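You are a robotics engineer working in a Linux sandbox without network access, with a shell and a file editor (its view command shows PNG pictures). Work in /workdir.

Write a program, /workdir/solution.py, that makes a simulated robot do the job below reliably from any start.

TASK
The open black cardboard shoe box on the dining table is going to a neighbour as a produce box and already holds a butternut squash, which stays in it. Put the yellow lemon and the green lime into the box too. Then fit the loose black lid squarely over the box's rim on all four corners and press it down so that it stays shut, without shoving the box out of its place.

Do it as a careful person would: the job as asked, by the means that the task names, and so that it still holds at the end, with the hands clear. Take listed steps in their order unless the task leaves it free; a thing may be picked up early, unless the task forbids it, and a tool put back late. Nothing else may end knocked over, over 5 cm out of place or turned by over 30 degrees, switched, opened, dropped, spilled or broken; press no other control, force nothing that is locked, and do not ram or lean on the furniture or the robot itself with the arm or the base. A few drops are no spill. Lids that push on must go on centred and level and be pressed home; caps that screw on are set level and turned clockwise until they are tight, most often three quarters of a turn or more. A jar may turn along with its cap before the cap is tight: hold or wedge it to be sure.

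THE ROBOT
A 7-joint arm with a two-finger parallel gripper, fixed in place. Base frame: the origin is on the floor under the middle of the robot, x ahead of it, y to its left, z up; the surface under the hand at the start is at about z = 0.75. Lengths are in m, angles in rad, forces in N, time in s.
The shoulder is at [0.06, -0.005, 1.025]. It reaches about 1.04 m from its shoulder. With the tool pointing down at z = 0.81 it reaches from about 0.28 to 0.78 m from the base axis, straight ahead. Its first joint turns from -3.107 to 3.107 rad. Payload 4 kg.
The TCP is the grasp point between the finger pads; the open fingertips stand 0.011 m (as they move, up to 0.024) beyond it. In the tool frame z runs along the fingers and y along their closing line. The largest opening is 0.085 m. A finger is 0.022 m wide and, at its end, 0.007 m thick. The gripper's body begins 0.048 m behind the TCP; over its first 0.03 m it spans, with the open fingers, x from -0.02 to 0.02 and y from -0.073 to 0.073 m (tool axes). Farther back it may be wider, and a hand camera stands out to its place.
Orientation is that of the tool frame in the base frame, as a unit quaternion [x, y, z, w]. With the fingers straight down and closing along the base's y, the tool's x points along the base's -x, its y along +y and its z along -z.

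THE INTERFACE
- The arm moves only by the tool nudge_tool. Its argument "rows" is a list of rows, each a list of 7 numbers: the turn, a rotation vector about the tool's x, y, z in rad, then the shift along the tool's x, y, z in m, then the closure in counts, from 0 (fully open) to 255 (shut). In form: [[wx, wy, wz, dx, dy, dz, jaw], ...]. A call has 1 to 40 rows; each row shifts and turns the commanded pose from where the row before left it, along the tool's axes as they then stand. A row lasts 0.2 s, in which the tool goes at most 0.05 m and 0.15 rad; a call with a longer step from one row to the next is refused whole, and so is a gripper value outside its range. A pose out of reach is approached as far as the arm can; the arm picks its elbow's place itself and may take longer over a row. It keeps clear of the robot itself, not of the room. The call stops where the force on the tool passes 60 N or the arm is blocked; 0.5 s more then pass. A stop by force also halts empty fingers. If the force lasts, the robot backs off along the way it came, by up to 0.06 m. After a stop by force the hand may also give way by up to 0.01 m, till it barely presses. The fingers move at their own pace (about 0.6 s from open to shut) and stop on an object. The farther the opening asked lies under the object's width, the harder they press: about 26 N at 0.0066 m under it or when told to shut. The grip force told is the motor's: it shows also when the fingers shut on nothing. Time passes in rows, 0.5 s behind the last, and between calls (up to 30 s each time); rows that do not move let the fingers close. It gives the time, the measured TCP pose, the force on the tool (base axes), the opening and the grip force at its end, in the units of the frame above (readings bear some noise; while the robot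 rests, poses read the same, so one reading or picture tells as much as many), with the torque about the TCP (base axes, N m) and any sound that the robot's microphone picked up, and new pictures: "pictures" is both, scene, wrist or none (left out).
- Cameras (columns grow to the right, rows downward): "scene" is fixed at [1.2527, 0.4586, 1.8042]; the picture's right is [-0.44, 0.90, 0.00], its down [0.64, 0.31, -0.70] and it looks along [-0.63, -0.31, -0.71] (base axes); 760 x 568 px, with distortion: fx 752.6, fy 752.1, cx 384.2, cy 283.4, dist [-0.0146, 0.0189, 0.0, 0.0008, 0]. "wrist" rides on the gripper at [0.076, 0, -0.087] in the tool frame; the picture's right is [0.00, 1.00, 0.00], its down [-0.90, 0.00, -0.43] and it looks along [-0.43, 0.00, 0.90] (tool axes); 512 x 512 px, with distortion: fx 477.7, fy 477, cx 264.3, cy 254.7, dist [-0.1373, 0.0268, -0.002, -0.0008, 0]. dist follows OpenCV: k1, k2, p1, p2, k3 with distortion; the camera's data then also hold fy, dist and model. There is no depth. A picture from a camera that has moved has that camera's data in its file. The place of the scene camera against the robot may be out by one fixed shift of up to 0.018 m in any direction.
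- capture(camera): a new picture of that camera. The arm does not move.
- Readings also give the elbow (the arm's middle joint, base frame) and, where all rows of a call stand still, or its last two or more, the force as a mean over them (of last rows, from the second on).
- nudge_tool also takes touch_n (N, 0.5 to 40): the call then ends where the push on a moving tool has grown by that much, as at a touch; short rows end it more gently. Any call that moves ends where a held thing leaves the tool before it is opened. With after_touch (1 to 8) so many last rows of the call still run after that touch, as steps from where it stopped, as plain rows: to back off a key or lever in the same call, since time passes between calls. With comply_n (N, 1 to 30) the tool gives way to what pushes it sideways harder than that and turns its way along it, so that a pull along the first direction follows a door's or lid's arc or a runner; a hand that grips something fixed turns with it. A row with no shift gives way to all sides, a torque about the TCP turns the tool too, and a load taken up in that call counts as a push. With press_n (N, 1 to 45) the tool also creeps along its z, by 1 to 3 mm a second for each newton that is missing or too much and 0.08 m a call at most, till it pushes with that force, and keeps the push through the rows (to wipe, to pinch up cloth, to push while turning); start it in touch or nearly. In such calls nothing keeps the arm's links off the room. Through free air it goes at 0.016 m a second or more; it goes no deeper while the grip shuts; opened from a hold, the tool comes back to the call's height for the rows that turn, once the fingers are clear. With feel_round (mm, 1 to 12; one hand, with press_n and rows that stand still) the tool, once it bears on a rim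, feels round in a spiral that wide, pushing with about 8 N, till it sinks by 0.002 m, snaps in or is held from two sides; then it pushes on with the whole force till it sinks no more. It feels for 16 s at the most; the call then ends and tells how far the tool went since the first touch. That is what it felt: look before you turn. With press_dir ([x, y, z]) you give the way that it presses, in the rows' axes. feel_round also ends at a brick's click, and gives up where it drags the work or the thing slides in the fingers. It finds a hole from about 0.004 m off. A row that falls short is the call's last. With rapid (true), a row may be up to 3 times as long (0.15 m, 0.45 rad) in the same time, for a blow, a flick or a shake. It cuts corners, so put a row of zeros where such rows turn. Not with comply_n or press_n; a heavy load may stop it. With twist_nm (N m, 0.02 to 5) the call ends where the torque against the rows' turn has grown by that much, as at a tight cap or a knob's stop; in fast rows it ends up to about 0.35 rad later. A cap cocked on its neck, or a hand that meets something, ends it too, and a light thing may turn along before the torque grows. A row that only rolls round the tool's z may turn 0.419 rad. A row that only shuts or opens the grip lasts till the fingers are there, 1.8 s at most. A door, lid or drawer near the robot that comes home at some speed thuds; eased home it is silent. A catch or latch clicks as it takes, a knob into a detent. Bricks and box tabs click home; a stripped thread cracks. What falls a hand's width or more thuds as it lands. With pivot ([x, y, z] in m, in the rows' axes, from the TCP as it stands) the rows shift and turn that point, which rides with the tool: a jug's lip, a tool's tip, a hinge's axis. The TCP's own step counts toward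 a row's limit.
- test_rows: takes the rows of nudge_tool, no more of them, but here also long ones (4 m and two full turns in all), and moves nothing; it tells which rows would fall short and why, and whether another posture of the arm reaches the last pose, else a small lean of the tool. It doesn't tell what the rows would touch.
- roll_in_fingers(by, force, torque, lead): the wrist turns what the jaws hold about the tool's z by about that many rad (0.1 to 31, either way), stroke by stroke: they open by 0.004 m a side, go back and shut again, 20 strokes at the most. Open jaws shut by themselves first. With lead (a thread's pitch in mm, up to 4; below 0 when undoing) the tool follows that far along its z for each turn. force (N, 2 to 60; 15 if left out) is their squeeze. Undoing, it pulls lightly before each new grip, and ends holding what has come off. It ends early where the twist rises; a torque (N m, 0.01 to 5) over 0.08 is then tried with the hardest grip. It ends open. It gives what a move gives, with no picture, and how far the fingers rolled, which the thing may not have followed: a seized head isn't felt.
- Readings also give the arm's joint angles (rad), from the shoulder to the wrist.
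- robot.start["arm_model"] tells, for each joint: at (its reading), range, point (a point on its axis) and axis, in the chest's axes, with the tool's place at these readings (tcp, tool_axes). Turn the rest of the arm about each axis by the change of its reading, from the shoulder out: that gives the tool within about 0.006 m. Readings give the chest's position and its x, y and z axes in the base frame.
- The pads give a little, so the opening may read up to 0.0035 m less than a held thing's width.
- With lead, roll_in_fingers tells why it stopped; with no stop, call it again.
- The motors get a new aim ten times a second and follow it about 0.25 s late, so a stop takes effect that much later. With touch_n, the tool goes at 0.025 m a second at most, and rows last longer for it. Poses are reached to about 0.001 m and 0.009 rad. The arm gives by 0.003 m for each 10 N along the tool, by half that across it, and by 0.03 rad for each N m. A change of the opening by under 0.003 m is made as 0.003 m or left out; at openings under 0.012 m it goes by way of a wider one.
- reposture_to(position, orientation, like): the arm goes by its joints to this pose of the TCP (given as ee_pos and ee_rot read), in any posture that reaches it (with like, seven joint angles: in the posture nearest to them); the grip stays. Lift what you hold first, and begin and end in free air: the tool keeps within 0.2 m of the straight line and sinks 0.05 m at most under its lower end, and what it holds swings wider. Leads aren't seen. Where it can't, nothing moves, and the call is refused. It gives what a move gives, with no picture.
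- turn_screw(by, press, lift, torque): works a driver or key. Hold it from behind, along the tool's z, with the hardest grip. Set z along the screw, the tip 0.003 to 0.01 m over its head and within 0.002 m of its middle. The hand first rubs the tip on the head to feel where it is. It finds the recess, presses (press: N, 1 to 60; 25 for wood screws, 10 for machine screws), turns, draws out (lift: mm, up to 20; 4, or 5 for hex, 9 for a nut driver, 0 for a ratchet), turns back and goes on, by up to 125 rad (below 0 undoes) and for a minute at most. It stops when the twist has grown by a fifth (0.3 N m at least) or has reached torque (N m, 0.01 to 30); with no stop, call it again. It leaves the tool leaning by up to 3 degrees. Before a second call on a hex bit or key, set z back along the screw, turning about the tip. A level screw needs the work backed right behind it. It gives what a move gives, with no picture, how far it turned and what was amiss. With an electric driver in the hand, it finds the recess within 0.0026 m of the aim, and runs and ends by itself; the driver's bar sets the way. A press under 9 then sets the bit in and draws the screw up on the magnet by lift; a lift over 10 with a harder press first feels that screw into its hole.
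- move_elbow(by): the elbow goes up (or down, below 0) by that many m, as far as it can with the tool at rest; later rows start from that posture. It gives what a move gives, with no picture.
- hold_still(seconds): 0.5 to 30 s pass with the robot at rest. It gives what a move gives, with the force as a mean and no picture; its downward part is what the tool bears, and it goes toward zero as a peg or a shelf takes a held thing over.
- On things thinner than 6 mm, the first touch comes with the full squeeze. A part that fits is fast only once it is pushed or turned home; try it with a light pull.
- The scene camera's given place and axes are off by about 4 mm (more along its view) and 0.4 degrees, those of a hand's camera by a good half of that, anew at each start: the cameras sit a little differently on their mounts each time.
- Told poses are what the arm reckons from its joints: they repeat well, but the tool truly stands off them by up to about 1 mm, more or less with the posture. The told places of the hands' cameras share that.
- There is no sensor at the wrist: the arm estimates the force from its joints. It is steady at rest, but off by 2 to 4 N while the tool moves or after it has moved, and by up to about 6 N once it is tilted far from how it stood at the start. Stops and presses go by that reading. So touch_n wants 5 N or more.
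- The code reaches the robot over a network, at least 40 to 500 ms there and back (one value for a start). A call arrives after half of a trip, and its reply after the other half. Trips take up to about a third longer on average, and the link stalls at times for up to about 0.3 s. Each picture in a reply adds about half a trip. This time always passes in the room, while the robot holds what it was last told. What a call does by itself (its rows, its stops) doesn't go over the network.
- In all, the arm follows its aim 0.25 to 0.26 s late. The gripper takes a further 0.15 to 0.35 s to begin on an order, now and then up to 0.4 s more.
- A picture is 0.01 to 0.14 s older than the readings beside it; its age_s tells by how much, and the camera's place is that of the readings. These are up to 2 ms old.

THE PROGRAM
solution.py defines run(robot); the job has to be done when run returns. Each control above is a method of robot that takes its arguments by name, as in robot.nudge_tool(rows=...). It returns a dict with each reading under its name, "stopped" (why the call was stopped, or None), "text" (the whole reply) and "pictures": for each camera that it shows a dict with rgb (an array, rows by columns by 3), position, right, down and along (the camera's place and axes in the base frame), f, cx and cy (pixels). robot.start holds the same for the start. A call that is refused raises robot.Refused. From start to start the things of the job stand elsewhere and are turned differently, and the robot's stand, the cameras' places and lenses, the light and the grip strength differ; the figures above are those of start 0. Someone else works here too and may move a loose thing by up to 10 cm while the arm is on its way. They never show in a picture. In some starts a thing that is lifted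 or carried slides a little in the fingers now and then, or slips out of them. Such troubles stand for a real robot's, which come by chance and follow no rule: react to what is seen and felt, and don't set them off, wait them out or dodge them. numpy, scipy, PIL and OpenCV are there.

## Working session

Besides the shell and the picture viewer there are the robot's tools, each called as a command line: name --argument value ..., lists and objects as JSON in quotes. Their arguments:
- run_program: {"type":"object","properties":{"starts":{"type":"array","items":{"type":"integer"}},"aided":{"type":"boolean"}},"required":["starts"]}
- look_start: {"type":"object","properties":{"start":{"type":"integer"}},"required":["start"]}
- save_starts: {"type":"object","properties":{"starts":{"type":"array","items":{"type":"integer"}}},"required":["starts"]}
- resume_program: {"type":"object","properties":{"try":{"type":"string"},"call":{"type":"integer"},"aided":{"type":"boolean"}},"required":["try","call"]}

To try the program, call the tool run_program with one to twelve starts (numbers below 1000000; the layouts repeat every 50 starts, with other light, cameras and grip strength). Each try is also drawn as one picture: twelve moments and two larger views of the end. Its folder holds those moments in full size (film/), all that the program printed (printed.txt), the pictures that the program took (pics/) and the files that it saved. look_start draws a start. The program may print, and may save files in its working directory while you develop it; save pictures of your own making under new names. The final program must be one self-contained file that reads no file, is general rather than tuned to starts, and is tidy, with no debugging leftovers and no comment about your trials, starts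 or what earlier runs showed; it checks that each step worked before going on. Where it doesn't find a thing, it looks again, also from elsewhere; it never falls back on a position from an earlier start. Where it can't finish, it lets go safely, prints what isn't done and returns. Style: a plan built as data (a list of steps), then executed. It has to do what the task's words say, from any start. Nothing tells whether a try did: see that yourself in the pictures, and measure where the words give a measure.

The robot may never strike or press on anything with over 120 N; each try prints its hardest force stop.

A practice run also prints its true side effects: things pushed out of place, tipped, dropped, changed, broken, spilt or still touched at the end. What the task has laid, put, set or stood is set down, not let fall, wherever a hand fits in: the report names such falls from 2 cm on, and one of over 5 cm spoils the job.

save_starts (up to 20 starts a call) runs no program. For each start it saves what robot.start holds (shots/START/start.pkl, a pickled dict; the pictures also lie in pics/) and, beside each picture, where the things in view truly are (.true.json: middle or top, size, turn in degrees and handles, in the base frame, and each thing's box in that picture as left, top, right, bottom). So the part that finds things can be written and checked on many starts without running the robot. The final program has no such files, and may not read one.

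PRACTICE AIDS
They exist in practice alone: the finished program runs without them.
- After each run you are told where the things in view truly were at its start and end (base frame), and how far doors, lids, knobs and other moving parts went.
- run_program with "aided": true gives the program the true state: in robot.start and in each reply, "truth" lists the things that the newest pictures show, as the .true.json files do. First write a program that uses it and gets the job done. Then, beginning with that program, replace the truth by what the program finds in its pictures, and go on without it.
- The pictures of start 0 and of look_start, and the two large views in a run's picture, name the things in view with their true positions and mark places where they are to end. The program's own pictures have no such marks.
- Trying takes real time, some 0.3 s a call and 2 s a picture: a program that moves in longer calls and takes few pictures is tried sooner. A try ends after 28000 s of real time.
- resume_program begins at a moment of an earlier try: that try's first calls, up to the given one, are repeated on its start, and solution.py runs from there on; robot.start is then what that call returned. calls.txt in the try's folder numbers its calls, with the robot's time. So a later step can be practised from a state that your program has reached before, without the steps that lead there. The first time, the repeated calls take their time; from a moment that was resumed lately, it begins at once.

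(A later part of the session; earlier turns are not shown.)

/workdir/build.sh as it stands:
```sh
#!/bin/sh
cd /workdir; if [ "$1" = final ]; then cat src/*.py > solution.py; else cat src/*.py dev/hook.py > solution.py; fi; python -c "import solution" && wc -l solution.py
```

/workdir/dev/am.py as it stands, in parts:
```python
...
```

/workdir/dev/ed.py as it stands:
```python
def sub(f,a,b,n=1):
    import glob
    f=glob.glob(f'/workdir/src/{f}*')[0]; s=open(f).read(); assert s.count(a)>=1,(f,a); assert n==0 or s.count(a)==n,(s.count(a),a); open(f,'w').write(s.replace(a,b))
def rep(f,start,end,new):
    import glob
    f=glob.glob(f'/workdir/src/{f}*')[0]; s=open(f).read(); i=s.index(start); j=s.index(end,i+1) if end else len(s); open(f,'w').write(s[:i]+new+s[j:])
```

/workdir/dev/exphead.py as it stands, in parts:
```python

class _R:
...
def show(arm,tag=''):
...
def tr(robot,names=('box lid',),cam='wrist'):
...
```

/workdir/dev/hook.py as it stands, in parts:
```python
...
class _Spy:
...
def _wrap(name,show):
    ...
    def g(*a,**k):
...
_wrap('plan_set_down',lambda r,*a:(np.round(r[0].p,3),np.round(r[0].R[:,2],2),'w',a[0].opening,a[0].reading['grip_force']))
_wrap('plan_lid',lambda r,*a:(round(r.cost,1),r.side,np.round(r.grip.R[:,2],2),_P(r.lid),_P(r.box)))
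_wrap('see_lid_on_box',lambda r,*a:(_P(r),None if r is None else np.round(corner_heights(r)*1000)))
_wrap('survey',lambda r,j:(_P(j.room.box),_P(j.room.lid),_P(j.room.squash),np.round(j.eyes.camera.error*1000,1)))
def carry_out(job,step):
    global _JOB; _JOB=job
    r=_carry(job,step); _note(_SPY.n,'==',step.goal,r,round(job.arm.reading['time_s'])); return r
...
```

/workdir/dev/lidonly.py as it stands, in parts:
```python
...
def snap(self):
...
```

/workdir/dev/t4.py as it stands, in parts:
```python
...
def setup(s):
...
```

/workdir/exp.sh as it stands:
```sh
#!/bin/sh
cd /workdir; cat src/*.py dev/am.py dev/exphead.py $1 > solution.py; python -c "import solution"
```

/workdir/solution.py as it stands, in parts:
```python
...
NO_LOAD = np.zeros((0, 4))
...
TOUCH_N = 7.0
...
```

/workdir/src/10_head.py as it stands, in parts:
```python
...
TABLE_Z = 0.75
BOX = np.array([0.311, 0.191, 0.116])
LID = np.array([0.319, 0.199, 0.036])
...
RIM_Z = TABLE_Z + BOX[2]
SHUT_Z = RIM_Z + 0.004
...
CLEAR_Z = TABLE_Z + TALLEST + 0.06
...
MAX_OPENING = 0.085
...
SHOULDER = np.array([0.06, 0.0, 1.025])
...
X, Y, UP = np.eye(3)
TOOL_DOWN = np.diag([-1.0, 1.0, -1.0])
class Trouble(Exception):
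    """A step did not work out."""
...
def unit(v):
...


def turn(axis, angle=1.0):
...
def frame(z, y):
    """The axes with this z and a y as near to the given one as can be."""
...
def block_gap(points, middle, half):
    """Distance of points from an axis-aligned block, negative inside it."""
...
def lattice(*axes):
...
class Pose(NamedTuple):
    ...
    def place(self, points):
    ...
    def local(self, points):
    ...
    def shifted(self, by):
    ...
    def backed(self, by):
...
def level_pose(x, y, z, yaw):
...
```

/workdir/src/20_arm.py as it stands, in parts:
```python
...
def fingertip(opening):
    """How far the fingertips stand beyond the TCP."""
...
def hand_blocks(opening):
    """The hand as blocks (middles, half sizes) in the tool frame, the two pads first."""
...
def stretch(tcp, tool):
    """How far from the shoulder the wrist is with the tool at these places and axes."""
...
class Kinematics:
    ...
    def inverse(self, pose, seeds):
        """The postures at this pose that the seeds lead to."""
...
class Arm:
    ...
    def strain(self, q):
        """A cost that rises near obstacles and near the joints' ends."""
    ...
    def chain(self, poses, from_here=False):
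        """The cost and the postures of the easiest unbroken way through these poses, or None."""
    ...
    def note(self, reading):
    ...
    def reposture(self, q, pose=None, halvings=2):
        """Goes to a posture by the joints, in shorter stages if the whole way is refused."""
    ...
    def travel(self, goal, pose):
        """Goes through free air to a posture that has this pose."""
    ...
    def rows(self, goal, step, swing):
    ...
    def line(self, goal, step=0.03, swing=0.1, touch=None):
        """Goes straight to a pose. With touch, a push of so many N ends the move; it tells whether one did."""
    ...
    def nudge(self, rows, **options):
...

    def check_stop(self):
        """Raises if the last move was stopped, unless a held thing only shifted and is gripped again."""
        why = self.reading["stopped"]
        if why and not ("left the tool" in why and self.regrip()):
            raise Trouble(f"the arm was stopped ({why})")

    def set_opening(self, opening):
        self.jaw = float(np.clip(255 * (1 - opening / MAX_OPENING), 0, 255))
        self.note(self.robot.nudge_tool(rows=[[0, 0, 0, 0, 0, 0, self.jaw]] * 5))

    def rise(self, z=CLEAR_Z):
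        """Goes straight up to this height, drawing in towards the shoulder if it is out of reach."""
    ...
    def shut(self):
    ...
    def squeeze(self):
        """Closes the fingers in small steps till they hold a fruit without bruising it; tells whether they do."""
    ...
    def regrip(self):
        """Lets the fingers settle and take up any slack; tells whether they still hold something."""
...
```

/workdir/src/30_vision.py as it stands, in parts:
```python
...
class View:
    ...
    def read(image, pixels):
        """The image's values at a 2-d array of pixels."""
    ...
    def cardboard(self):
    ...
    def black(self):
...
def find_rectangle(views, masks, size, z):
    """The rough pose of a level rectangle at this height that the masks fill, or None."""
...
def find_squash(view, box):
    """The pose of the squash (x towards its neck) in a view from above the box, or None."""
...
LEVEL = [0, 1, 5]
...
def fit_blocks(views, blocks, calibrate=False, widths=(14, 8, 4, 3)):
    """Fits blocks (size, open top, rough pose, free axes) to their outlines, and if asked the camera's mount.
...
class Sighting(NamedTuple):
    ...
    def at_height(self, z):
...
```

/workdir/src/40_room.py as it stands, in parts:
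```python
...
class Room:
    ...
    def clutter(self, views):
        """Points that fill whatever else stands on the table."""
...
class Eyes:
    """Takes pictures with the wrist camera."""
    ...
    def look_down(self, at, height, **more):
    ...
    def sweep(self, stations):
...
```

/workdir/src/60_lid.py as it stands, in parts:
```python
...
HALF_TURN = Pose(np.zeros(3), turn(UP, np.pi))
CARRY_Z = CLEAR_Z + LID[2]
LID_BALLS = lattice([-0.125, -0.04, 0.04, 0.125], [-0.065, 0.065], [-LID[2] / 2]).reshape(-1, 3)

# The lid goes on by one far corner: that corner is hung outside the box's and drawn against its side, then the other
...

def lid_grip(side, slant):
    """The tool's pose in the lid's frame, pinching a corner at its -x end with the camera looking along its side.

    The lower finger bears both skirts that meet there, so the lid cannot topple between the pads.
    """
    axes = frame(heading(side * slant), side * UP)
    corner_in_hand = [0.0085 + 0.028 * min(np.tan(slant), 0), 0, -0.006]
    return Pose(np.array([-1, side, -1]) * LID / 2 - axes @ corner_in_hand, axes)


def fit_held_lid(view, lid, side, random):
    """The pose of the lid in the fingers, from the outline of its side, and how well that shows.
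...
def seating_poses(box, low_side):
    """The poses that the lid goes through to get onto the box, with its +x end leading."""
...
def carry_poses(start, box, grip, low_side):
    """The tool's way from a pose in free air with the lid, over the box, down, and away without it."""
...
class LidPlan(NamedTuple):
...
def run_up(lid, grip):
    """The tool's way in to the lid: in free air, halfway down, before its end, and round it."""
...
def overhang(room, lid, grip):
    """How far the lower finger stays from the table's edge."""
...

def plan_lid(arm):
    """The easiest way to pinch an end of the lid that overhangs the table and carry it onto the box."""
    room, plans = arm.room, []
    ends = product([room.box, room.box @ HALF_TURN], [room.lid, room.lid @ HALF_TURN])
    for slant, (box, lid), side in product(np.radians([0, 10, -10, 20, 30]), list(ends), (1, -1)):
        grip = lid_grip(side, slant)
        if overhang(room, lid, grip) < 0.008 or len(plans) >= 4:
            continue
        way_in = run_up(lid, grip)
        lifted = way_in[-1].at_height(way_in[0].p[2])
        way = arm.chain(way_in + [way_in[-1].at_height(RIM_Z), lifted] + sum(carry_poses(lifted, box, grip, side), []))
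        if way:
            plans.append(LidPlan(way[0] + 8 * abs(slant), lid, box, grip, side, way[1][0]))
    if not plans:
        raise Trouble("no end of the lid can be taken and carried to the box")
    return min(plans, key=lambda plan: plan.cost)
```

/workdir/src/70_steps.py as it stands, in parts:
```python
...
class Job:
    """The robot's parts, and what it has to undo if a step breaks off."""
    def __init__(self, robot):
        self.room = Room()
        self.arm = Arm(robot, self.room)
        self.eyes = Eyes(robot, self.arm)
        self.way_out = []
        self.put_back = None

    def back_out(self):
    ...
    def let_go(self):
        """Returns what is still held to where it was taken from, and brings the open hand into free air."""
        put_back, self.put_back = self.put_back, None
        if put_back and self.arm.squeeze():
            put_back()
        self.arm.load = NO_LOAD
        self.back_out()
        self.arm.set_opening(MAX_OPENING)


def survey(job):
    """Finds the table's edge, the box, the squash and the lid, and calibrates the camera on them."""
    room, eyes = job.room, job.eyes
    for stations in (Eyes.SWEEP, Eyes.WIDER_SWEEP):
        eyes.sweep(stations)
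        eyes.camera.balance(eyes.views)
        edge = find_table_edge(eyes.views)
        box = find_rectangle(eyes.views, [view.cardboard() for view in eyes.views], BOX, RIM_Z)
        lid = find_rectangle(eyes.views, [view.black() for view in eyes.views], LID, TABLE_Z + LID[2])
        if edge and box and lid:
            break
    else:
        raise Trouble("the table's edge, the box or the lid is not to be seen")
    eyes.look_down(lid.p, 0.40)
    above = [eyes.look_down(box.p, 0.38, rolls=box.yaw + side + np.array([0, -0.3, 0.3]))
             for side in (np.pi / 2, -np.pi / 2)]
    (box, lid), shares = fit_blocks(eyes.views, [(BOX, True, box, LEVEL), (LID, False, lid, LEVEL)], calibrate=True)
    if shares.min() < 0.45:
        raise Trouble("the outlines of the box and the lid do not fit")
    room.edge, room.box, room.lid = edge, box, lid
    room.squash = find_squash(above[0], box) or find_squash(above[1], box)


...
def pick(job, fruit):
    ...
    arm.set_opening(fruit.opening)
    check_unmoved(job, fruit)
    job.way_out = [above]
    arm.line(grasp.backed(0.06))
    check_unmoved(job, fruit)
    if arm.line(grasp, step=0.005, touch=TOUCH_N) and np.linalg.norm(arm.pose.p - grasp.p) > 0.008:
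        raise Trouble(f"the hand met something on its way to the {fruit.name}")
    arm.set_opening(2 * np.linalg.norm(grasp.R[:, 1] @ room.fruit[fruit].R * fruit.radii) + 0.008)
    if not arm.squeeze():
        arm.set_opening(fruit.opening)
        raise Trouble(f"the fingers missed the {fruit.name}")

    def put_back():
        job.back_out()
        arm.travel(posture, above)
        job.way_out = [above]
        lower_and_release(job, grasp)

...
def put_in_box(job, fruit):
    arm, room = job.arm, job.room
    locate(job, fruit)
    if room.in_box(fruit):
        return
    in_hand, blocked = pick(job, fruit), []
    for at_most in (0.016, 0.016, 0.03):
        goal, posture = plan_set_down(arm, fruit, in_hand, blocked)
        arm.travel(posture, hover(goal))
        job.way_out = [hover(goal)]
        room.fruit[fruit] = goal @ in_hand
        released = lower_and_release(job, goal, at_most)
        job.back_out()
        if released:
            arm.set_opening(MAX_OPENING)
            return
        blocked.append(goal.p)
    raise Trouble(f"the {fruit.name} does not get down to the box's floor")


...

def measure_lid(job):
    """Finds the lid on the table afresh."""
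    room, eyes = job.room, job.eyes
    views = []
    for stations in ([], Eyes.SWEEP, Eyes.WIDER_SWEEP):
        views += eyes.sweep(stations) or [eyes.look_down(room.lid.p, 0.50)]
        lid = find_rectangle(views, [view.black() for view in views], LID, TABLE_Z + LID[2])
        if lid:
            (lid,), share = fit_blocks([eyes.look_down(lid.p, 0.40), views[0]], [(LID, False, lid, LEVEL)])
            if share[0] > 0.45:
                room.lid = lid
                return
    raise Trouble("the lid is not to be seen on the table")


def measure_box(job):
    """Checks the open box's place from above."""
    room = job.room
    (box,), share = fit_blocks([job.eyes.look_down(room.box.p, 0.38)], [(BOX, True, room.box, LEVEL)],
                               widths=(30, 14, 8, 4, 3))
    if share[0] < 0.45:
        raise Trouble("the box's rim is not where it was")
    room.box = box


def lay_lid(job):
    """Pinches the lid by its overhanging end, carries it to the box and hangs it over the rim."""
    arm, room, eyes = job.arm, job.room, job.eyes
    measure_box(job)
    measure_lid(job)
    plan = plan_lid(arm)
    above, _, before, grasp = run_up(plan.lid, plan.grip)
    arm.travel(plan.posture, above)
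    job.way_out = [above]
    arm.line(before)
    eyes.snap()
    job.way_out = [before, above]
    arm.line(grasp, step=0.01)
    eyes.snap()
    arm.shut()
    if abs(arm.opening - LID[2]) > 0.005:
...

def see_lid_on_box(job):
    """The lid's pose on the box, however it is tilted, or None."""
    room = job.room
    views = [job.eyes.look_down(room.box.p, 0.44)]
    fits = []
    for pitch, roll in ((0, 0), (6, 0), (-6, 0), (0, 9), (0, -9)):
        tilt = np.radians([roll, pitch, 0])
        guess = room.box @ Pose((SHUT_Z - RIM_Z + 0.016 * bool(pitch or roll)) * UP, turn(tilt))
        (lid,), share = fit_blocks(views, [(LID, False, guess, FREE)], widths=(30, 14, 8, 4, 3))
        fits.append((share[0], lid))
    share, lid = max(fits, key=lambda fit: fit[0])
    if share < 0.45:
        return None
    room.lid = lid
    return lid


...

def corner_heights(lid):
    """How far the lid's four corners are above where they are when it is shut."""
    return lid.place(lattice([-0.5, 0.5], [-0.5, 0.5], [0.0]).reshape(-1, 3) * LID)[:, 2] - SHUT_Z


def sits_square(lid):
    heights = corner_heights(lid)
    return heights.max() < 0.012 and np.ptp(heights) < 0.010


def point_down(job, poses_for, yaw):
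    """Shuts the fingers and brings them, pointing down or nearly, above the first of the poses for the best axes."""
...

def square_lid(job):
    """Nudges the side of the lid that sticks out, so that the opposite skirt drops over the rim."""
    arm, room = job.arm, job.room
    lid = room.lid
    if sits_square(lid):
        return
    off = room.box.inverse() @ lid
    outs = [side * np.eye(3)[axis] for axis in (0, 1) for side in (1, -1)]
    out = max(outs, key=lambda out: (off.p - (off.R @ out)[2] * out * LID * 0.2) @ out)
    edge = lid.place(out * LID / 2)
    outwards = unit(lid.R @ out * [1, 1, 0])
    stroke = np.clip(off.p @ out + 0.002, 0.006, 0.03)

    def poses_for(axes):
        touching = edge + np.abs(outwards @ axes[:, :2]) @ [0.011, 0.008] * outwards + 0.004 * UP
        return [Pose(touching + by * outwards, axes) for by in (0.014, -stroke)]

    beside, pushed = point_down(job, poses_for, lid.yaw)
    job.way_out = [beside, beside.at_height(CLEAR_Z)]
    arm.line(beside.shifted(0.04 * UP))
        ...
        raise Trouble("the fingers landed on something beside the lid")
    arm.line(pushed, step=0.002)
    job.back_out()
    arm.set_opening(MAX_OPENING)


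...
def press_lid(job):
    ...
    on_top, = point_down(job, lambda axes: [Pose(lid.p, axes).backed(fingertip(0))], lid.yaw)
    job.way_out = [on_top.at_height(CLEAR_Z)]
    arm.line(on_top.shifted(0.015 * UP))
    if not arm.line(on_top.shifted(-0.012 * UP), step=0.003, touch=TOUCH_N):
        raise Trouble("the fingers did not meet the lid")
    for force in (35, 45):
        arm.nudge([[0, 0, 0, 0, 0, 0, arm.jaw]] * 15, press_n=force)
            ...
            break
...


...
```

View /workdir/v/a.png

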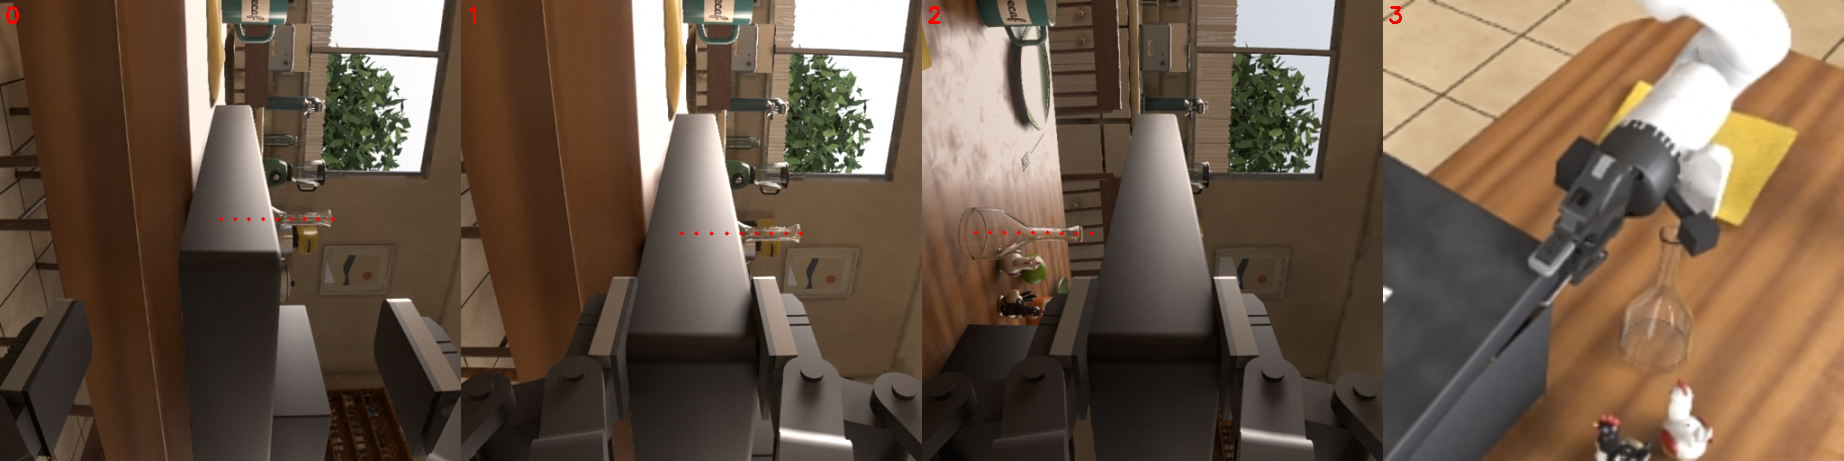

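```bash
cd /workdir; cat > /tmp/t7.py <<'E'
exec(open('dev/t4.py').read().split("def cyl")[0])
for s in (34,23,49):
    arm,room,B=setup(s); lid=room.lid; box=room.box
    for side in (1,-1):
      for slant in (-20,-10,0,10,20,30):
        grip=lid_grip(side,np.radians(slant)); way=run_up(lid,grip); g=way[-1]; up=g.at_height(way[0].p[2])
        a,b=carry_poses(up,box,grip,side); P=way+[g.at_height(RIM_Z),up]+a+b
        o=[]
        for rep in range(2):
            w=arm.chain(P)
            if w: o.append('%.1f'%w[0]+' strain '+' '.join('%.1f'%x for x in arm.strain(np.array(w[1]))) if rep==0 else '%.1f'%w[0])
            else:
                k=next(k for k in range(1,len(P)+1) if k==len(P) or not arm.chain(P[:k])); o.append(f'fail@{k-1} alone {bool(arm.chain([P[k-1]]))} str {stretch(*P[k-1]):.2f}')
        print(s,side,slant,o)
E
OMP_NUM_THREADS=1 python /tmp/t7.py
```

```text
34 1 -20 ['fail@0 alone False str 0.50', 'fail@0 alone False str 0.50']
34 1 -10 ['32.4 strain 5.0 3.2 3.1 1.9 1.9 2.6 0.4 0.1 0.1 0.1 0.1 0.1 0.1 0.1 1.4 0.8 0.6 0.8 1.6 1.9', '32.6']
34 1 0 ['fail@14 alone True str 0.63', 'fail@14 alone True str 0.63']
34 1 10 ['fail@14 alone False str 0.65', 'fail@14 alone False str 0.65']
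34 1 20 ['fail@3 alone False str 0.38', 'fail@3 alone False str 0.38']
34 1 30 ['fail@0 alone False str 0.23', 'fail@0 alone False str 0.23']
34 -1 -20 ['fail@0 alone False str 0.20', 'fail@0 alone False str 0.20']
34 -1 -10 ['fail@0 alone False str 0.23', 'fail@0 alone False str 0.23']
34 -1 0 ['fail@0 alone False str 0.27', 'fail@0 alone False str 0.27']
34 -1 10 ['fail@0 alone False str 0.30', 'fail@0 alone False str 0.30']
34 -1 20 ['fail@0 alone False str 0.33', 'fail@0 alone False str 0.33']
34 -1 30 ['fail@2 alone False str 0.44', 'fail@2 alone False str 0.44']
23 1 -20 ['fail@0 alone False str 0.59', 'fail@0 alone False str 0.59']
23 1 -10 ['fail@0 alone False str 0.54', 'fail@0 alone False str 0.54']
23 1 0 ['28.7 strain 4.3 3.4 3.4 2.1 2.0 2.3 0.3 0.1 0.1 0.1 0.1 0.1 0.1 0.2 1.4 0.5 0.4 0.4 0.8 1.0', '28.4']
23 1 10 ['fail@14 alone True str 0.57', 'fail@16 alone True str 0.55']
23 1 20 ['fail@14 alone True str 0.59', 'fail@15 alone True str 0.56']
23 1 30 ['fail@14 alone False str 0.61', 'fail@14 alone False str 0.61']
23 -1 -20 ['fail@0 alone False str 0.23', 'fail@0 alone False str 0.23']
23 -1 -10 ['fail@0 alone False str 0.28', 'fail@0 alone False str 0.28']
23 -1 0 ['fail@0 alone False str 0.33', 'fail@0 alone False str 0.33']
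23 -1 10 ['fail@2 alone False str 0.45', 'fail@2 alone False str 0.45']
23 -1 20 ['23.9 strain 4.3 2.1 2.8 2.8 1.3 2.0 0.6 0.2 0.1 0.1 0.1 0.1 0.1 0.1 0.3 0.1 0.1 0.1 0.1 0.2', '24.1']
23 -1 30 ['20.3 strain 3.4 1.9 2.0 2.5 1.1 1.9 0.5 0.1 0.1 0.1 0.1 0.1 0.1 0.1 0.1 0.1 0.1 0.1 0.1 0.1', '20.9']
49 1 -20 ['fail@0 alone False str 0.69', 'fail@0 alone False str 0.69']
49 1 -10 ['30.7 strain 5.6 4.7 4.7 2.7 2.7 2.9 0.3 0.1 0.1 0.1 0.1 0.1 0.1 0.1 0.2 0.2 0.1 0.1 0.2 0.2', 'fail@1 alone True str 0.65']
49 1 0 ['24.2 strain 3.7 3.4 3.4 2.1 2.1 2.1 0.2 0.1 0.1 0.1 0.1 0.1 0.1 0.1 0.3 0.2 0.1 0.2 0.3 0.3', '24.2']
49 1 10 ['21.3 strain 2.7 2.7 2.8 1.7 1.6 1.5 0.2 0.1 0.1 0.1 0.1 0.1 0.1 0.1 0.5 0.3 0.2 0.3 0.5 0.6', '21.2']
49 1 20 ['20.7 strain 2.0 2.2 2.4 1.5 1.4 1.1 0.2 0.1 0.1 0.1 0.1 0.1 0.1 0.1 0.8 0.5 0.4 0.5 0.8 1.1', '20.7']
49 1 30 ['23.0 strain 1.6 2.0 2.3 1.4 1.2 0.9 0.2 0.1 0.1 0.1 0.1 0.1 0.1 0.2 1.4 0.8 0.7 0.9 1.6 2.0', '23.1']
49 -1 -20 ['fail@2 alone False str 0.39', 'fail@2 alone False str 0.39']
49 -1 -10 ['33.9 strain 4.8 4.1 4.1 2.5 2.5 2.7 0.7 0.2 0.1 0.1 0.1 0.1 0.1 0.1 0.9 0.7 0.7 0.5 1.1 1.3', '34.6']
49 -1 0 ['27.2 strain 4.6 3.4 3.4 2.1 2.1 2.5 0.6 0.2 0.1 0.1 0.1 0.1 0.1 0.1 0.4 0.2 0.2 0.2 0.3 0.4', '27.2']
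49 -1 10 ['25.2 strain 4.9 3.2 3.1 1.8 1.9 2.6 0.5 0.1 0.1 0.1 0.1 0.1 0.1 0.1 0.2 0.1 0.1 0.1 0.1 0.1', '25.1']
49 -1 20 ['fail@0 alone False str 0.51', 'fail@0 alone False str 0.51']
49 -1 30 ['fail@0 alone False str 0.55', 'fail@0 alone False str 0.55']
```

```bash
cd /workdir; python - <<'E'
exec(open('dev/ed.py').read())
rep('60','def plan_lid(arm)',None,'''def crowding(clutter, poses):
    """A cost for the clutter in or near the hand at these poses."""
    blocks = list(zip(*hand_blocks(LID[2])))
    near = clutter[np.linalg.norm(clutter - poses[0].p, axis=1) < 0.35]
    gaps = np.min([block_gap(pose.local(near), *block) for pose in poses for block in blocks], 0)
    return 4 * np.log1p(np.sum(gaps < 0.008))


def plan_lid(arm, clutter):
    """The easiest way to pinch a corner of the lid that overhangs the table and carry it onto the box, or None."""
    room, plans = arm.room, []
    for box, lid, side, slant in product([room.box, room.box @ HALF_TURN], [room.lid, room.lid @ HALF_TURN], (1, -1),
                                         np.radians([-10, -5, 0, 10, 20, 30])):
        grip = lid_grip(side, slant)
        if overhang(room, lid, grip) < 0.008:
            continue
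        way_in = run_up(lid, grip)
        lifted = way_in[-1].at_height(way_in[0].p[2])
        carry, landing = carry_poses(lifted, box, grip, side)
        way = arm.chain(way_in + [way_in[-1].at_height(RIM_Z), lifted] + carry + landing)
        if way:
            cost = way[0] + 8 * abs(slant) + crowding(clutter, landing)
            plans.append(LidPlan(cost, lid, box, grip, side, way[1][0]))
    return min(plans, key=lambda plan: plan.cost, default=None)
''')
sub('60','''def lid_grip(side''','''def corners(lid):
    """The four corners of the lid's top."""
    return lid.place(lattice([-0.5, 0.5], [-0.5, 0.5], [0.0]).reshape(-1, 3) * LID)


def apart(lid, other):
    return np.linalg.norm(corners(lid) - corners(other), axis=1).max()


def lid_grip(side''')
sub('70','''        if put_back and self.arm.squeeze():''','''        if put_back and self.arm.regrip():''')
sub('70','''    if not arm.squeeze():
        raise Trouble(f"the {fruit.name} did not come up''','''    if not arm.regrip():
        raise Trouble(f"the {fruit.name} did not come up''')
sub('70','''        blocked.append(goal.p)
''','''        blocked.append(goal.p)
        measure_box(job)
''')
rep('70','def measure_lid','def see_lid_on_box','''def measure_lid(job):
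    """Finds the lid on the table afresh."""
    room, eyes = job.room, job.eyes
    views = []
    for stations in ([], Eyes.SWEEP, Eyes.WIDER_SWEEP):
        views += eyes.sweep(stations) or [eyes.look_down(job.lid_home.p, 0.50)]
        lid = find_rectangle(views, [view.black() for view in views], LID, TABLE_Z + LID[2])
        if lid:
            (lid,), share = fit_blocks([eyes.look_down(lid.p, 0.40), views[0]], [(LID, False, lid, LEVEL)])
            if share[0] > 0.45:
                room.lid = lid
                return
    raise Trouble("the lid is not to be seen on the table")


def measure_box(job):
    """Finds the open box and the squash in it afresh."""
    room, eyes = job.room, job.eyes
    box, views = room.box, []
    for stations in ([], [], Eyes.SWEEP):
        view = eyes.look_down(box.p, 0.38)
        (fitted,), share = fit_blocks([view], [(BOX, True, box, LEVEL)], widths=(30, 14, 8, 4, 3))
        if share[0] > 0.6:
            room.squash = find_squash(view, fitted) or room.squash
            room.box = fitted
            return
        views += [view] + eyes.sweep(stations)
        box = find_rectangle(views, [view.cardboard() for view in views], BOX, RIM_Z) or box
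    raise Trouble("the box's rim is not to be seen")


def point_down(job, poses_for, yaw, opening=0.0):
    """Brings the fingers, pointing down or nearly, above the first of the poses that go with the easiest axes."""
    arm = job.arm
    for lean in (0.0, 0.2, 0.4):
        options = []
        for quarter in range(4):
            axes = turn(UP, yaw + quarter * np.pi / 2) @ TOOL_DOWN
            outwards = unit((poses_for(axes)[0].p - SHOULDER) * [1, 1, 0])
            poses = poses_for(turn(np.cross(outwards, UP), lean) @ axes)
            way = arm.chain([poses[0].at_height(CLEAR_Z)] + poses)
            if way:
                options.append((way[0], way[1][0], poses))
        if options:
            _, posture, poses = min(options, key=lambda option: option[0])
            arm.travel(posture, poses[0].at_height(CLEAR_Z))
            arm.set_opening(opening)
            return poses
    raise Trouble("the place is out of reach")


def touch_lid(job, on_top):
    """Comes down on the lid's top from above."""
    job.way_out = [on_top.at_height(CLEAR_Z)]
    job.arm.line(on_top.shifted(0.015 * UP))
    if not job.arm.line(on_top.shifted(-0.012 * UP), step=0.003, touch=TOUCH_N):
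        raise Trouble("the fingers did not meet the lid")


def draw_lid_to_edge(job):
    """Slides the lid under two fingertips till its end overhangs the table, beside the box as it lay at first."""
    arm, room = job.arm, job.room
    lid = max(room.lid, room.lid @ HALF_TURN, key=lambda lid: lid.R[:, 0] @ room.edge.R[:, 0])
    goal = room.edge.shifted(room.edge.R @ [LID[0] / 2 - OVERHANG, room.edge.local(job.lid_home.p)[1], LID[2]])
    slide = goal @ lid.inverse()

    def poses_for(axes):
        on_top = Pose(lid.p, axes).backed(fingertip(MAX_OPENING))
        return [on_top, slide @ on_top]

    on_top, _ = point_down(job, poses_for, lid.yaw, MAX_OPENING)
    touch_lid(job, on_top)
    job.way_out = []
    arm.nudge([[0, 0, 0, 0, 0, 0, arm.jaw]] * 5, press_n=10)
    arm.nudge(arm.rows(slide @ arm.aim, 0.006, 0.03)[:40], press_n=10)
    arm.rise()


def see_held_lid(job, plan):
    """The lid's pose in the tool's frame."""
    tool = job.arm.pose
    lid, contrast = fit_held_lid(job.eyes.snap(), tool @ plan.grip.inverse(), plan.side, job.arm.random)
    if contrast < 0.3:
        raise Trouble("the lid does not show between the fingers")
    return tool.inverse() @ lid


def take_lid(job, plan):
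    """Pinches the lid's corner and lifts it. Gives a function that looks how the hand now holds it."""
    arm = job.arm
    above, _, before, grasp = run_up(plan.lid, plan.grip)
    arm.travel(plan.posture, above)
    job.way_out = [above]
    arm.line(before)
    lid, contrast = fit_held_lid(job.eyes.snap(), plan.lid, plan.side, arm.random)
    if contrast < 0.35 or apart(lid, plan.lid) > 0.012:
        raise Trouble("the lid is no longer where it was")
    job.way_out = [before, above]
    arm.line(grasp, step=0.01)
    arm.shut()
    if abs(arm.opening - LID[2]) > 0.004:
        arm.set_opening(MAX_OPENING)
        raise Trouble("the fingers missed the lid")

    def put_back():
        job.back_out()
        while job.trail:
            arm.line(job.trail.pop(), step=0.02, swing=0.06)
        arm.line(grasp, step=0.01)
        arm.set_opening(MAX_OPENING)
        job.way_out = [before, above]

    def grip_now():
        seen = see_held_lid(job, plan)
        return plan.grip if apart(seen, at_first) < 0.004 else plan.grip @ at_first @ seen.inverse()

    job.put_back, job.way_out, job.trail = put_back, [], []
    at_first = see_held_lid(job, plan)
    arm.load = np.column_stack([plan.grip.local(LID_BALLS), np.full(len(LID_BALLS), 0.03)])
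    job.room.lid = None
    arm.line(grasp.at_height(grasp.p[2] + 0.02), step=0.005)
    arm.line(grasp.at_height(above.p[2]), step=0.02)
    job.trail.append(arm.aim)
    return grip_now


def carry_lid(job, plan):
    """Swings the lid round till it is over the box."""
    arm = job.arm
    carry, landing = carry_poses(arm.aim, plan.box, plan.grip, plan.side)
    for ahead in (landing, landing, landing[:3]):
        way = arm.chain(carry + ahead, from_here=True)
        if way:
            break
    else:
        raise Trouble("the arm finds no way to the box with the lid")
    for pose, posture in zip(carry, way[1]):
        arm.reposture(posture, pose)
        job.trail.append(pose)


def seat_lid(job, plan, grip_now):
    """Hangs the lid's far end over the rim, lets its near end down and draws the fingers out."""
    arm = job.arm
    over, *seats = seating_poses(plan.box, plan.side)
    grip = grip_now()
    for _ in range(3):
        arm.line(over @ grip, step=0.015, swing=0.03)
        grip, before = grip_now(), grip
        if apart(grip.inverse(), before.inverse()) < 0.004:
            break
    job.way_out = [seats[0] @ grip, over @ grip]
    for seat in seats:
        arm.line(seat @ grip, step=0.004, swing=0.02)
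    arm.set_opening(arm.opening + 0.004)
    job.put_back, arm.load, job.room.lid = None, NO_LOAD, seats[-1]
    job.way_out = [arm.aim.backed(0.055)]
    arm.line(arm.aim.backed(0.036), step=0.002)
    job.back_out()
    arm.set_opening(MAX_OPENING)


def lay_lid(job):
    """Takes the lid by a corner that overhangs the table, carries it to the box and hangs it over the rim."""
    if job.room.lid is None and see_lid_on_box(job):
        return
    measure_box(job)
    for _ in range(3):
        measure_lid(job)
        plan = plan_lid(job.arm, job.room.clutter(job.eyes.views))
        if plan:
            grip_now = take_lid(job, plan)
            carry_lid(job, plan)
            seat_lid(job, plan, grip_now)
            return
        draw_lid_to_edge(job)
    raise Trouble("no corner of the lid can be taken and carried to the box")


''')
rep('70','def corner_heights','def square_lid','''def sits_square(lid):
    heights = corners(lid)[:, 2] - SHUT_Z
    return heights.max() < 0.012 and np.ptp(heights) < 0.010


''')
rep('70','''    job.way_out = [on_top.at_height(CLEAR_Z)]
    arm.line(on_top.shifted(0.015 * UP))''','    for force in','''    touch_lid(job, on_top)
''')
sub('70','''        self.way_out = []
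        self.put_back = None
''','''        self.lid_home = None
        self.way_out, self.trail = [], []
        self.put_back = None
''')
sub('70','''    room.edge, room.box, room.lid = edge, box, lid
''','''    room.edge, room.box, room.lid = edge, box, lid
    job.lid_home = lid
''')
sub('60','CARRY_Z = CLEAR_Z + LID[2]\n','CARRY_Z = CLEAR_Z + LID[2]\nOVERHANG = 0.065\n')
rep('70','def carry_out','def run','''def attempt(job, goal, action, *things):
    """Calls an action and gives its result, or says what went wrong and gives False."""
    try:
        return action(job, *things)
    except (Trouble, job.arm.robot.Refused) as trouble:
        print(f"{goal}: {trouble}")
        return False


def carry_out(job, step):
    """Does a step till its check passes; tells whether it did."""
    for _ in range(step.tries):
        if attempt(job, step.goal, step.action, *step.things) is False:
            attempt(job, "let go", Job.let_go)
        elif attempt(job, step.goal, step.check, *step.things):
            return True
    return False


''')
s=open('dev/hook.py').read()
s=s.replace("_wrap('plan_lid',lambda r,*a:(round(r.cost,1)","_wrap('plan_lid',lambda r,*a:r and (round(r.cost,1)").replace("np.round(corner_heights(r)*1000)","np.round((corners(r)[:,2]-SHUT_Z)*1000)")
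s=s.replace("_wrap('survey'","_wrap('fit_held_lid',lambda r,v,l,s,_:(round(float(r[1]),2),np.round(1000*(l.local(r[0].place(np.array([.5,s/2,-1])*LID))-np.array([.5,s/2,-1])*LID),1)[1:]))\n_wrap('survey'")
open('dev/hook.py','w').write(s)
E
cat > /tmp/e1.py <<'E'
def run(robot):
    robot=_R(robot); job=Job(robot); arm,room=job.arm,job.room; arm.note(robot.hold_still(seconds=1))
    t=tr(robot,('box lid','shoe box'),'scene'); B=t['shoe box']; L=t['box lid']
    room.box=level_pose(*B['centre'][:2],RIM_Z,np.radians(B['yaw'])); room.edge=level_pose(B['centre'][0]-.198,0,TABLE_Z,0)
    home=job.lid_home=room.lid=level_pose(*L['centre'][:2],TABLE_Z+LID[2],np.radians(L['yaw']))
    edge=room.edge
    room.edge=level_pose(B['centre'][0]-.14,0,TABLE_Z,-0.15); job.lid_home=home.shifted(-0.03*Y)
    for i in range(2):
        print('goal',room.edge.shifted(room.edge.R @ [LID[0] / 2 - OVERHANG, room.edge.local(job.lid_home.p)[1], LID[2]]).p)
        draw_lid_to_edge(job); show(arm); L=tr(robot,('box lid',),'scene')['box lid']
        room.lid=level_pose(*L['centre'][:2],TABLE_Z+LID[2],np.radians(L['yaw'])); room.edge=edge; job.lid_home=home
E
./exp.sh /tmp/e1.py
```

```text
(no output)
```

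resume_program --try "022_start15" --call 25 --aided true

```text
start 15: the program ran to its end; ended at 96 s after 28 calls; force stops 0; side effects: bud vase was pushed out of place; picture: runs/023_start15/film.png
truly, at the start (base frame, m): lemon middle [0.79, 0.045, 0.778], turned -84.0 degrees; shoe box middle [0.6, 0.16, 0.808], turned -90.0 degrees; lime middle [0.772, 0.185, 0.773], turned -75.0 degrees; butternut squash middle [0.635, 0.158, 0.804], turned -90.0 degrees; box lid middle [0.5, 0.49, 0.768], turned 180.0 degrees
truly, at the end (base frame, m): lemon middle [0.79, 0.045, 0.778], turned -84.0 degrees; shoe box middle [0.6, 0.16, 0.808], turned -90.0 degrees; lime middle [0.772, 0.185, 0.773], turned -75.0 degrees; box lid middle [0.527, 0.483, 0.768], turned 175.0 degrees; napkin middle [0.62, 0.719, 0.752], its own corners [[0.707, 0.833, 0.751], [0.7, 0.833, 0.752], [0.703, 0.826, 0.753], [0.706, 0.823, 0.754]], 26% lying open; bud vase middle [0.8, 0.409, 0.825], turned -157.0 degrees; butternut squash middle [0.635, 0.158, 0.804], turned -90.0 degrees; hen shaker middle [0.83, 0.33, 0.784], turned -120.0 degrees; hen shaker middle [0.8, 0.27, 0.784], turned -80.0 degrees
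truly, parts that move: dial turns from 0 (shut) to 355 (open) degrees: 0 at the start, 0 to 0 on the way, 0 at the end
   T [('box lid', [0.5, 0.49, 0.768], 180.0, 0), ('shoe box', [0.6, 0.16, 0.808], -90.0, 0)]
goal [0.6223 0.4415 0.786 ]
 75.7 [0.5808 0.4131 0.9794] w 0.0852 g 0.0 F [0.6, 0.1, 2.2] T [-0.03, 0.28, 0.11] None 
   T [('box lid', [0.608, 0.448, 0.768], 175.0, 0)]
goal [0.4965 0.49   0.786 ]
 95.2 [0.5018 0.4908 0.9799] w 0.0852 g 0.0 F [2.0, 0.9, 2.6] T [-0.25, 0.31, 0.08] None 
   T [('box lid', [0.527, 0.483, 0.768], 175.0, 0)]
```

```bash
cd /workdir; cat > /tmp/e1.py <<'E'
def run(robot):
    robot=_R(robot); job=Job(robot); arm,room=job.arm,job.room; arm.note(robot.hold_still(seconds=1))
    t=tr(robot,('box lid','shoe box'),'scene'); B=t['shoe box']; L=t['box lid']
    room.box=level_pose(*B['centre'][:2],RIM_Z,np.radians(B['yaw'])); room.edge=level_pose(B['centre'][0]-.198,0,TABLE_Z,0)
    for i,(F,op) in enumerate(((10,.085),(20,.085),(20,.06),(12,.06))):
      for goal in (level_pose(.555,.47,.786,-.12),level_pose(.5,.49,.786,0)):
        lid=level_pose(*L['centre'][:2],TABLE_Z+LID[2],np.radians(L['yaw']+180)); slide=goal@lid.inverse()
        def poses_for(axes):
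            on_top = Pose(lid.p, axes).backed(fingertip(op))
            return [on_top, slide @ on_top]
        on_top,_=point_down(job,poses_for,lid.yaw,op); touch_lid(job,on_top)
        arm.nudge([[0, 0, 0, 0, 0, 0, arm.jaw]] * 8, press_n=F); show(arm,(F,op))
        arm.nudge(arm.rows(slide @ arm.aim, 0.004, 0.03)[:40], press_n=F); show(arm)
        arm.rise(); L=tr(robot,('box lid',),'scene')['box lid']
E
./exp.sh /tmp/e1.py
```

```text
(no output)
```

resume_program --try "022_start15" --call 25 --aided true

```text
start 15: the program crashed; ended at 145 s after 57 calls; force stops 0; side effects: none; picture: runs/024_start15/film.png
truly, at the start (base frame, m): lemon middle [0.79, 0.045, 0.778], turned -84.0 degrees; shoe box middle [0.6, 0.16, 0.808], turned -90.0 degrees; lime middle [0.772, 0.185, 0.773], turned -75.0 degrees; butternut squash middle [0.635, 0.158, 0.804], turned -90.0 degrees; box lid middle [0.5, 0.49, 0.768], turned 180.0 degrees
truly, at the end (base frame, m): lemon middle [0.79, 0.045, 0.778], turned -84.0 degrees; shoe box middle [0.6, 0.16, 0.808], turned -90.0 degrees; lime middle [0.772, 0.185, 0.773], turned -75.0 degrees; box lid middle [0.546, 0.477, 0.768], turned 176.0 degrees; bud vase middle [0.75, 0.42, 0.825], turned 180.0 degrees; butternut squash middle [0.635, 0.158, 0.804], turned -90.0 degrees; hen shaker middle [0.83, 0.33, 0.784], turned -120.0 degrees; hen shaker middle [0.8, 0.27, 0.784], turned -80.0 degrees
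   T [('box lid', [0.5, 0.49, 0.768], 180.0, 0), ('shoe box', [0.6, 0.16, 0.808], -90.0, 0)]
(10, 0.085) 67.5 [0.4999 0.4902 0.7957] w 0.0855 g 0.3 F [0.8, -3.8, 9.2] T [0.3, 0.65, 0.19] None 
 71.2 [0.5536 0.4734 0.7956] w 0.0861 g 2.2 F [-2.0, 0.7, 10.4] T [-0.14, 0.5, 0.15] None 
   T [('box lid', [0.546, 0.476, 0.768], 176.0, 0)]
(10, 0.085) 87.0 [0.5436 0.4751 0.8013] w 0.0861 g 1.8 F [-1.9, -3.6, 8.7] T [0.05, 0.52, 0.35] None 
 90.2 [0.5033 0.4889 0.7946] w 0.084 g 0.0 F [4.5, -3.1, 7.5] T [-0.07, 0.49, 0.3] None 
   T [('box lid', [0.522, 0.485, 0.768], 176.0, 0)]
(20, 0.085) 106.9 [0.5222 0.4848 0.7954] w 0.0855 g 1.7 F [-4.7, -5.2, 19.8] T [-0.23, 0.35, 0.21] None 
 109.7 [0.5502 0.4772 0.7947] w 0.0868 g 3.9 F [-6.2, 2.5, 20.8] T [-0.01, 0.73, 0.21] None 
Traceback (most recent call last):
  File "solution.py", line 1723, in run
    arm.rise(); L=tr(robot,('box lid',),'scene')['box lid']
    ~~~~~~~~^^
  File "solution.py", line 401, in rise
    self.line(goal)
    ~~~~~~~~~^^^^^^
  File "solution.py", line 369, in line
    self.check_stop()
    ~~~~~~~~~~~~~~~^^
  File "solution.py", line 388, in check_stop
    raise Trouble(f"the arm was stopped ({why})")
<run_path>.Trouble: the arm was stopped (stopped in row 3: the held thing left the tool; the commanded pose is now the measured one)
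```

```bash
cd /workdir; python - <<'E'
exec(open('dev/ed.py').read())
rep('20','    def check_stop','    def set_opening','''    def check_stop(self):
        """Raises if the last move was stopped, unless for a held thing that turns out not to be lost."""
        why = self.reading["stopped"]
        if why and ("left the tool" not in why or (len(self.load) and not self.regrip())):
            raise Trouble(f"the arm was stopped ({why})")

''')
sub('70','''    arm.nudge([[0, 0, 0, 0, 0, 0, arm.jaw]] * 5, press_n=10)
    arm.nudge(arm.rows(slide @ arm.aim, 0.006, 0.03)[:40], press_n=10)
''','''    arm.nudge([[0, 0, 0, 0, 0, 0, arm.jaw]] * 8, press_n=20)
    arm.nudge(arm.rows(slide @ arm.aim, 0.004, 0.03)[:40], press_n=20)
''')
E
cat > /tmp/e1.py <<'E'
def run(robot):
    robot=_R(robot); job=Job(robot); arm,room=job.arm,job.room; arm.note(robot.hold_still(seconds=1))
    t=tr(robot,('box lid','shoe box'),'scene'); B=t['shoe box']; L=t['box lid']
    room.box=level_pose(*B['centre'][:2],RIM_Z,np.radians(B['yaw'])); room.edge=level_pose(B['centre'][0]-.198,0,TABLE_Z,0)
    for i in range(4):
        lid=see_lid_on_box(job); print('seen',lid.p,np.round((corners(lid)[:,2]-SHUT_Z)*1000), (room.box.inverse()@lid).p)
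        if sits_square(lid): break
        square_lid(job); tr(robot,('box lid','shoe box'),'scene')
E
python - <<'E'
exec(open('/workdir/dev/ed.py').read())
sub('70','''        return [Pose(touching + by * outwards, axes) for by in (0.014, -stroke)]

    beside, pushed = point_down(job, poses_for, lid.yaw)
''','''        return [Pose(touching + by * outwards + up * UP, axes) for by, up in ((0.014, 0), (-0.002, 0), (-stroke, lift))]

    beside, touching, pushed = point_down(job, poses_for, lid.yaw)
''')
sub('70','''    arm.line(pushed, step=0.002)
''','''    arm.line(touching, step=0.003)
    arm.line(pushed, step=0.001)
''')
sub('70','''    stroke = np.clip(off.p @ out + 0.002, 0.006, 0.03)
''','''    stroke = np.clip(off.p @ out + 0.002, 0.008, 0.03)
    lift = 0.012 * abs(out[1])
''')
E
./exp.sh /tmp/e1.py
```

```text
(no output)
```

resume_program --try "019_start10" --call 186 --aided true

```text
start 10: the program ran to its end; ended at 364 s after 42 calls; force stops 0; side effects: none; picture: runs/025_start10/film.png
truly, at the start (base frame, m): lemon middle [0.831, -0.064, 0.778], turned 2.0 degrees; shoe box middle [0.5, 0.11, 0.808], turned -90.0 degrees; lime middle [0.648, 0.074, 0.773], turned -177.0 degrees; napkin middle [0.52, -0.171, 0.752], its own corners [[0.63, -0.079, 0.751], [0.623, -0.078, 0.752], [0.625, -0.086, 0.753], [0.627, -0.089, 0.754]], 26% lying open
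truly, at the end (base frame, m): shoe box middle [0.52, 0.104, 0.808], turned -88.0 degrees; box lid middle [0.52, 0.104, 0.853], turned -88.0 degrees
truly, parts that move: dial turns from 0 (shut) to 355 (open) degrees: 0 at the start, 0 to 0 on the way, 0 at the end
   T [('box lid', [0.51, 0.107, 0.883], -88.0, 11), ('shoe box', [0.514, 0.103, 0.808], -88.0, 0)]
seen [0.5066 0.111  0.9003] [-3. 29. 32. 64.] [-0.0083 -0.0071  0.0343]
   T [('box lid', [0.51, 0.102, 0.867], -88.0, 10), ('shoe box', [0.514, 0.103, 0.808], -88.0, 0)]
seen [0.5065 0.1041 0.8846] [-3. 30. -1. 32.] [-0.0014 -0.0075  0.0186]
   T [('box lid', [0.52, 0.104, 0.853], -88.0, 0), ('shoe box', [0.52, 0.104, 0.808], -88.0, 0)]
seen [0.5191 0.1061 0.8716] [-0.  2.  1.  3.] [-0.0029  0.0052  0.0056]
```

```bash
cd /workdir; ./build.sh
```

```text
1748 solution.py
```

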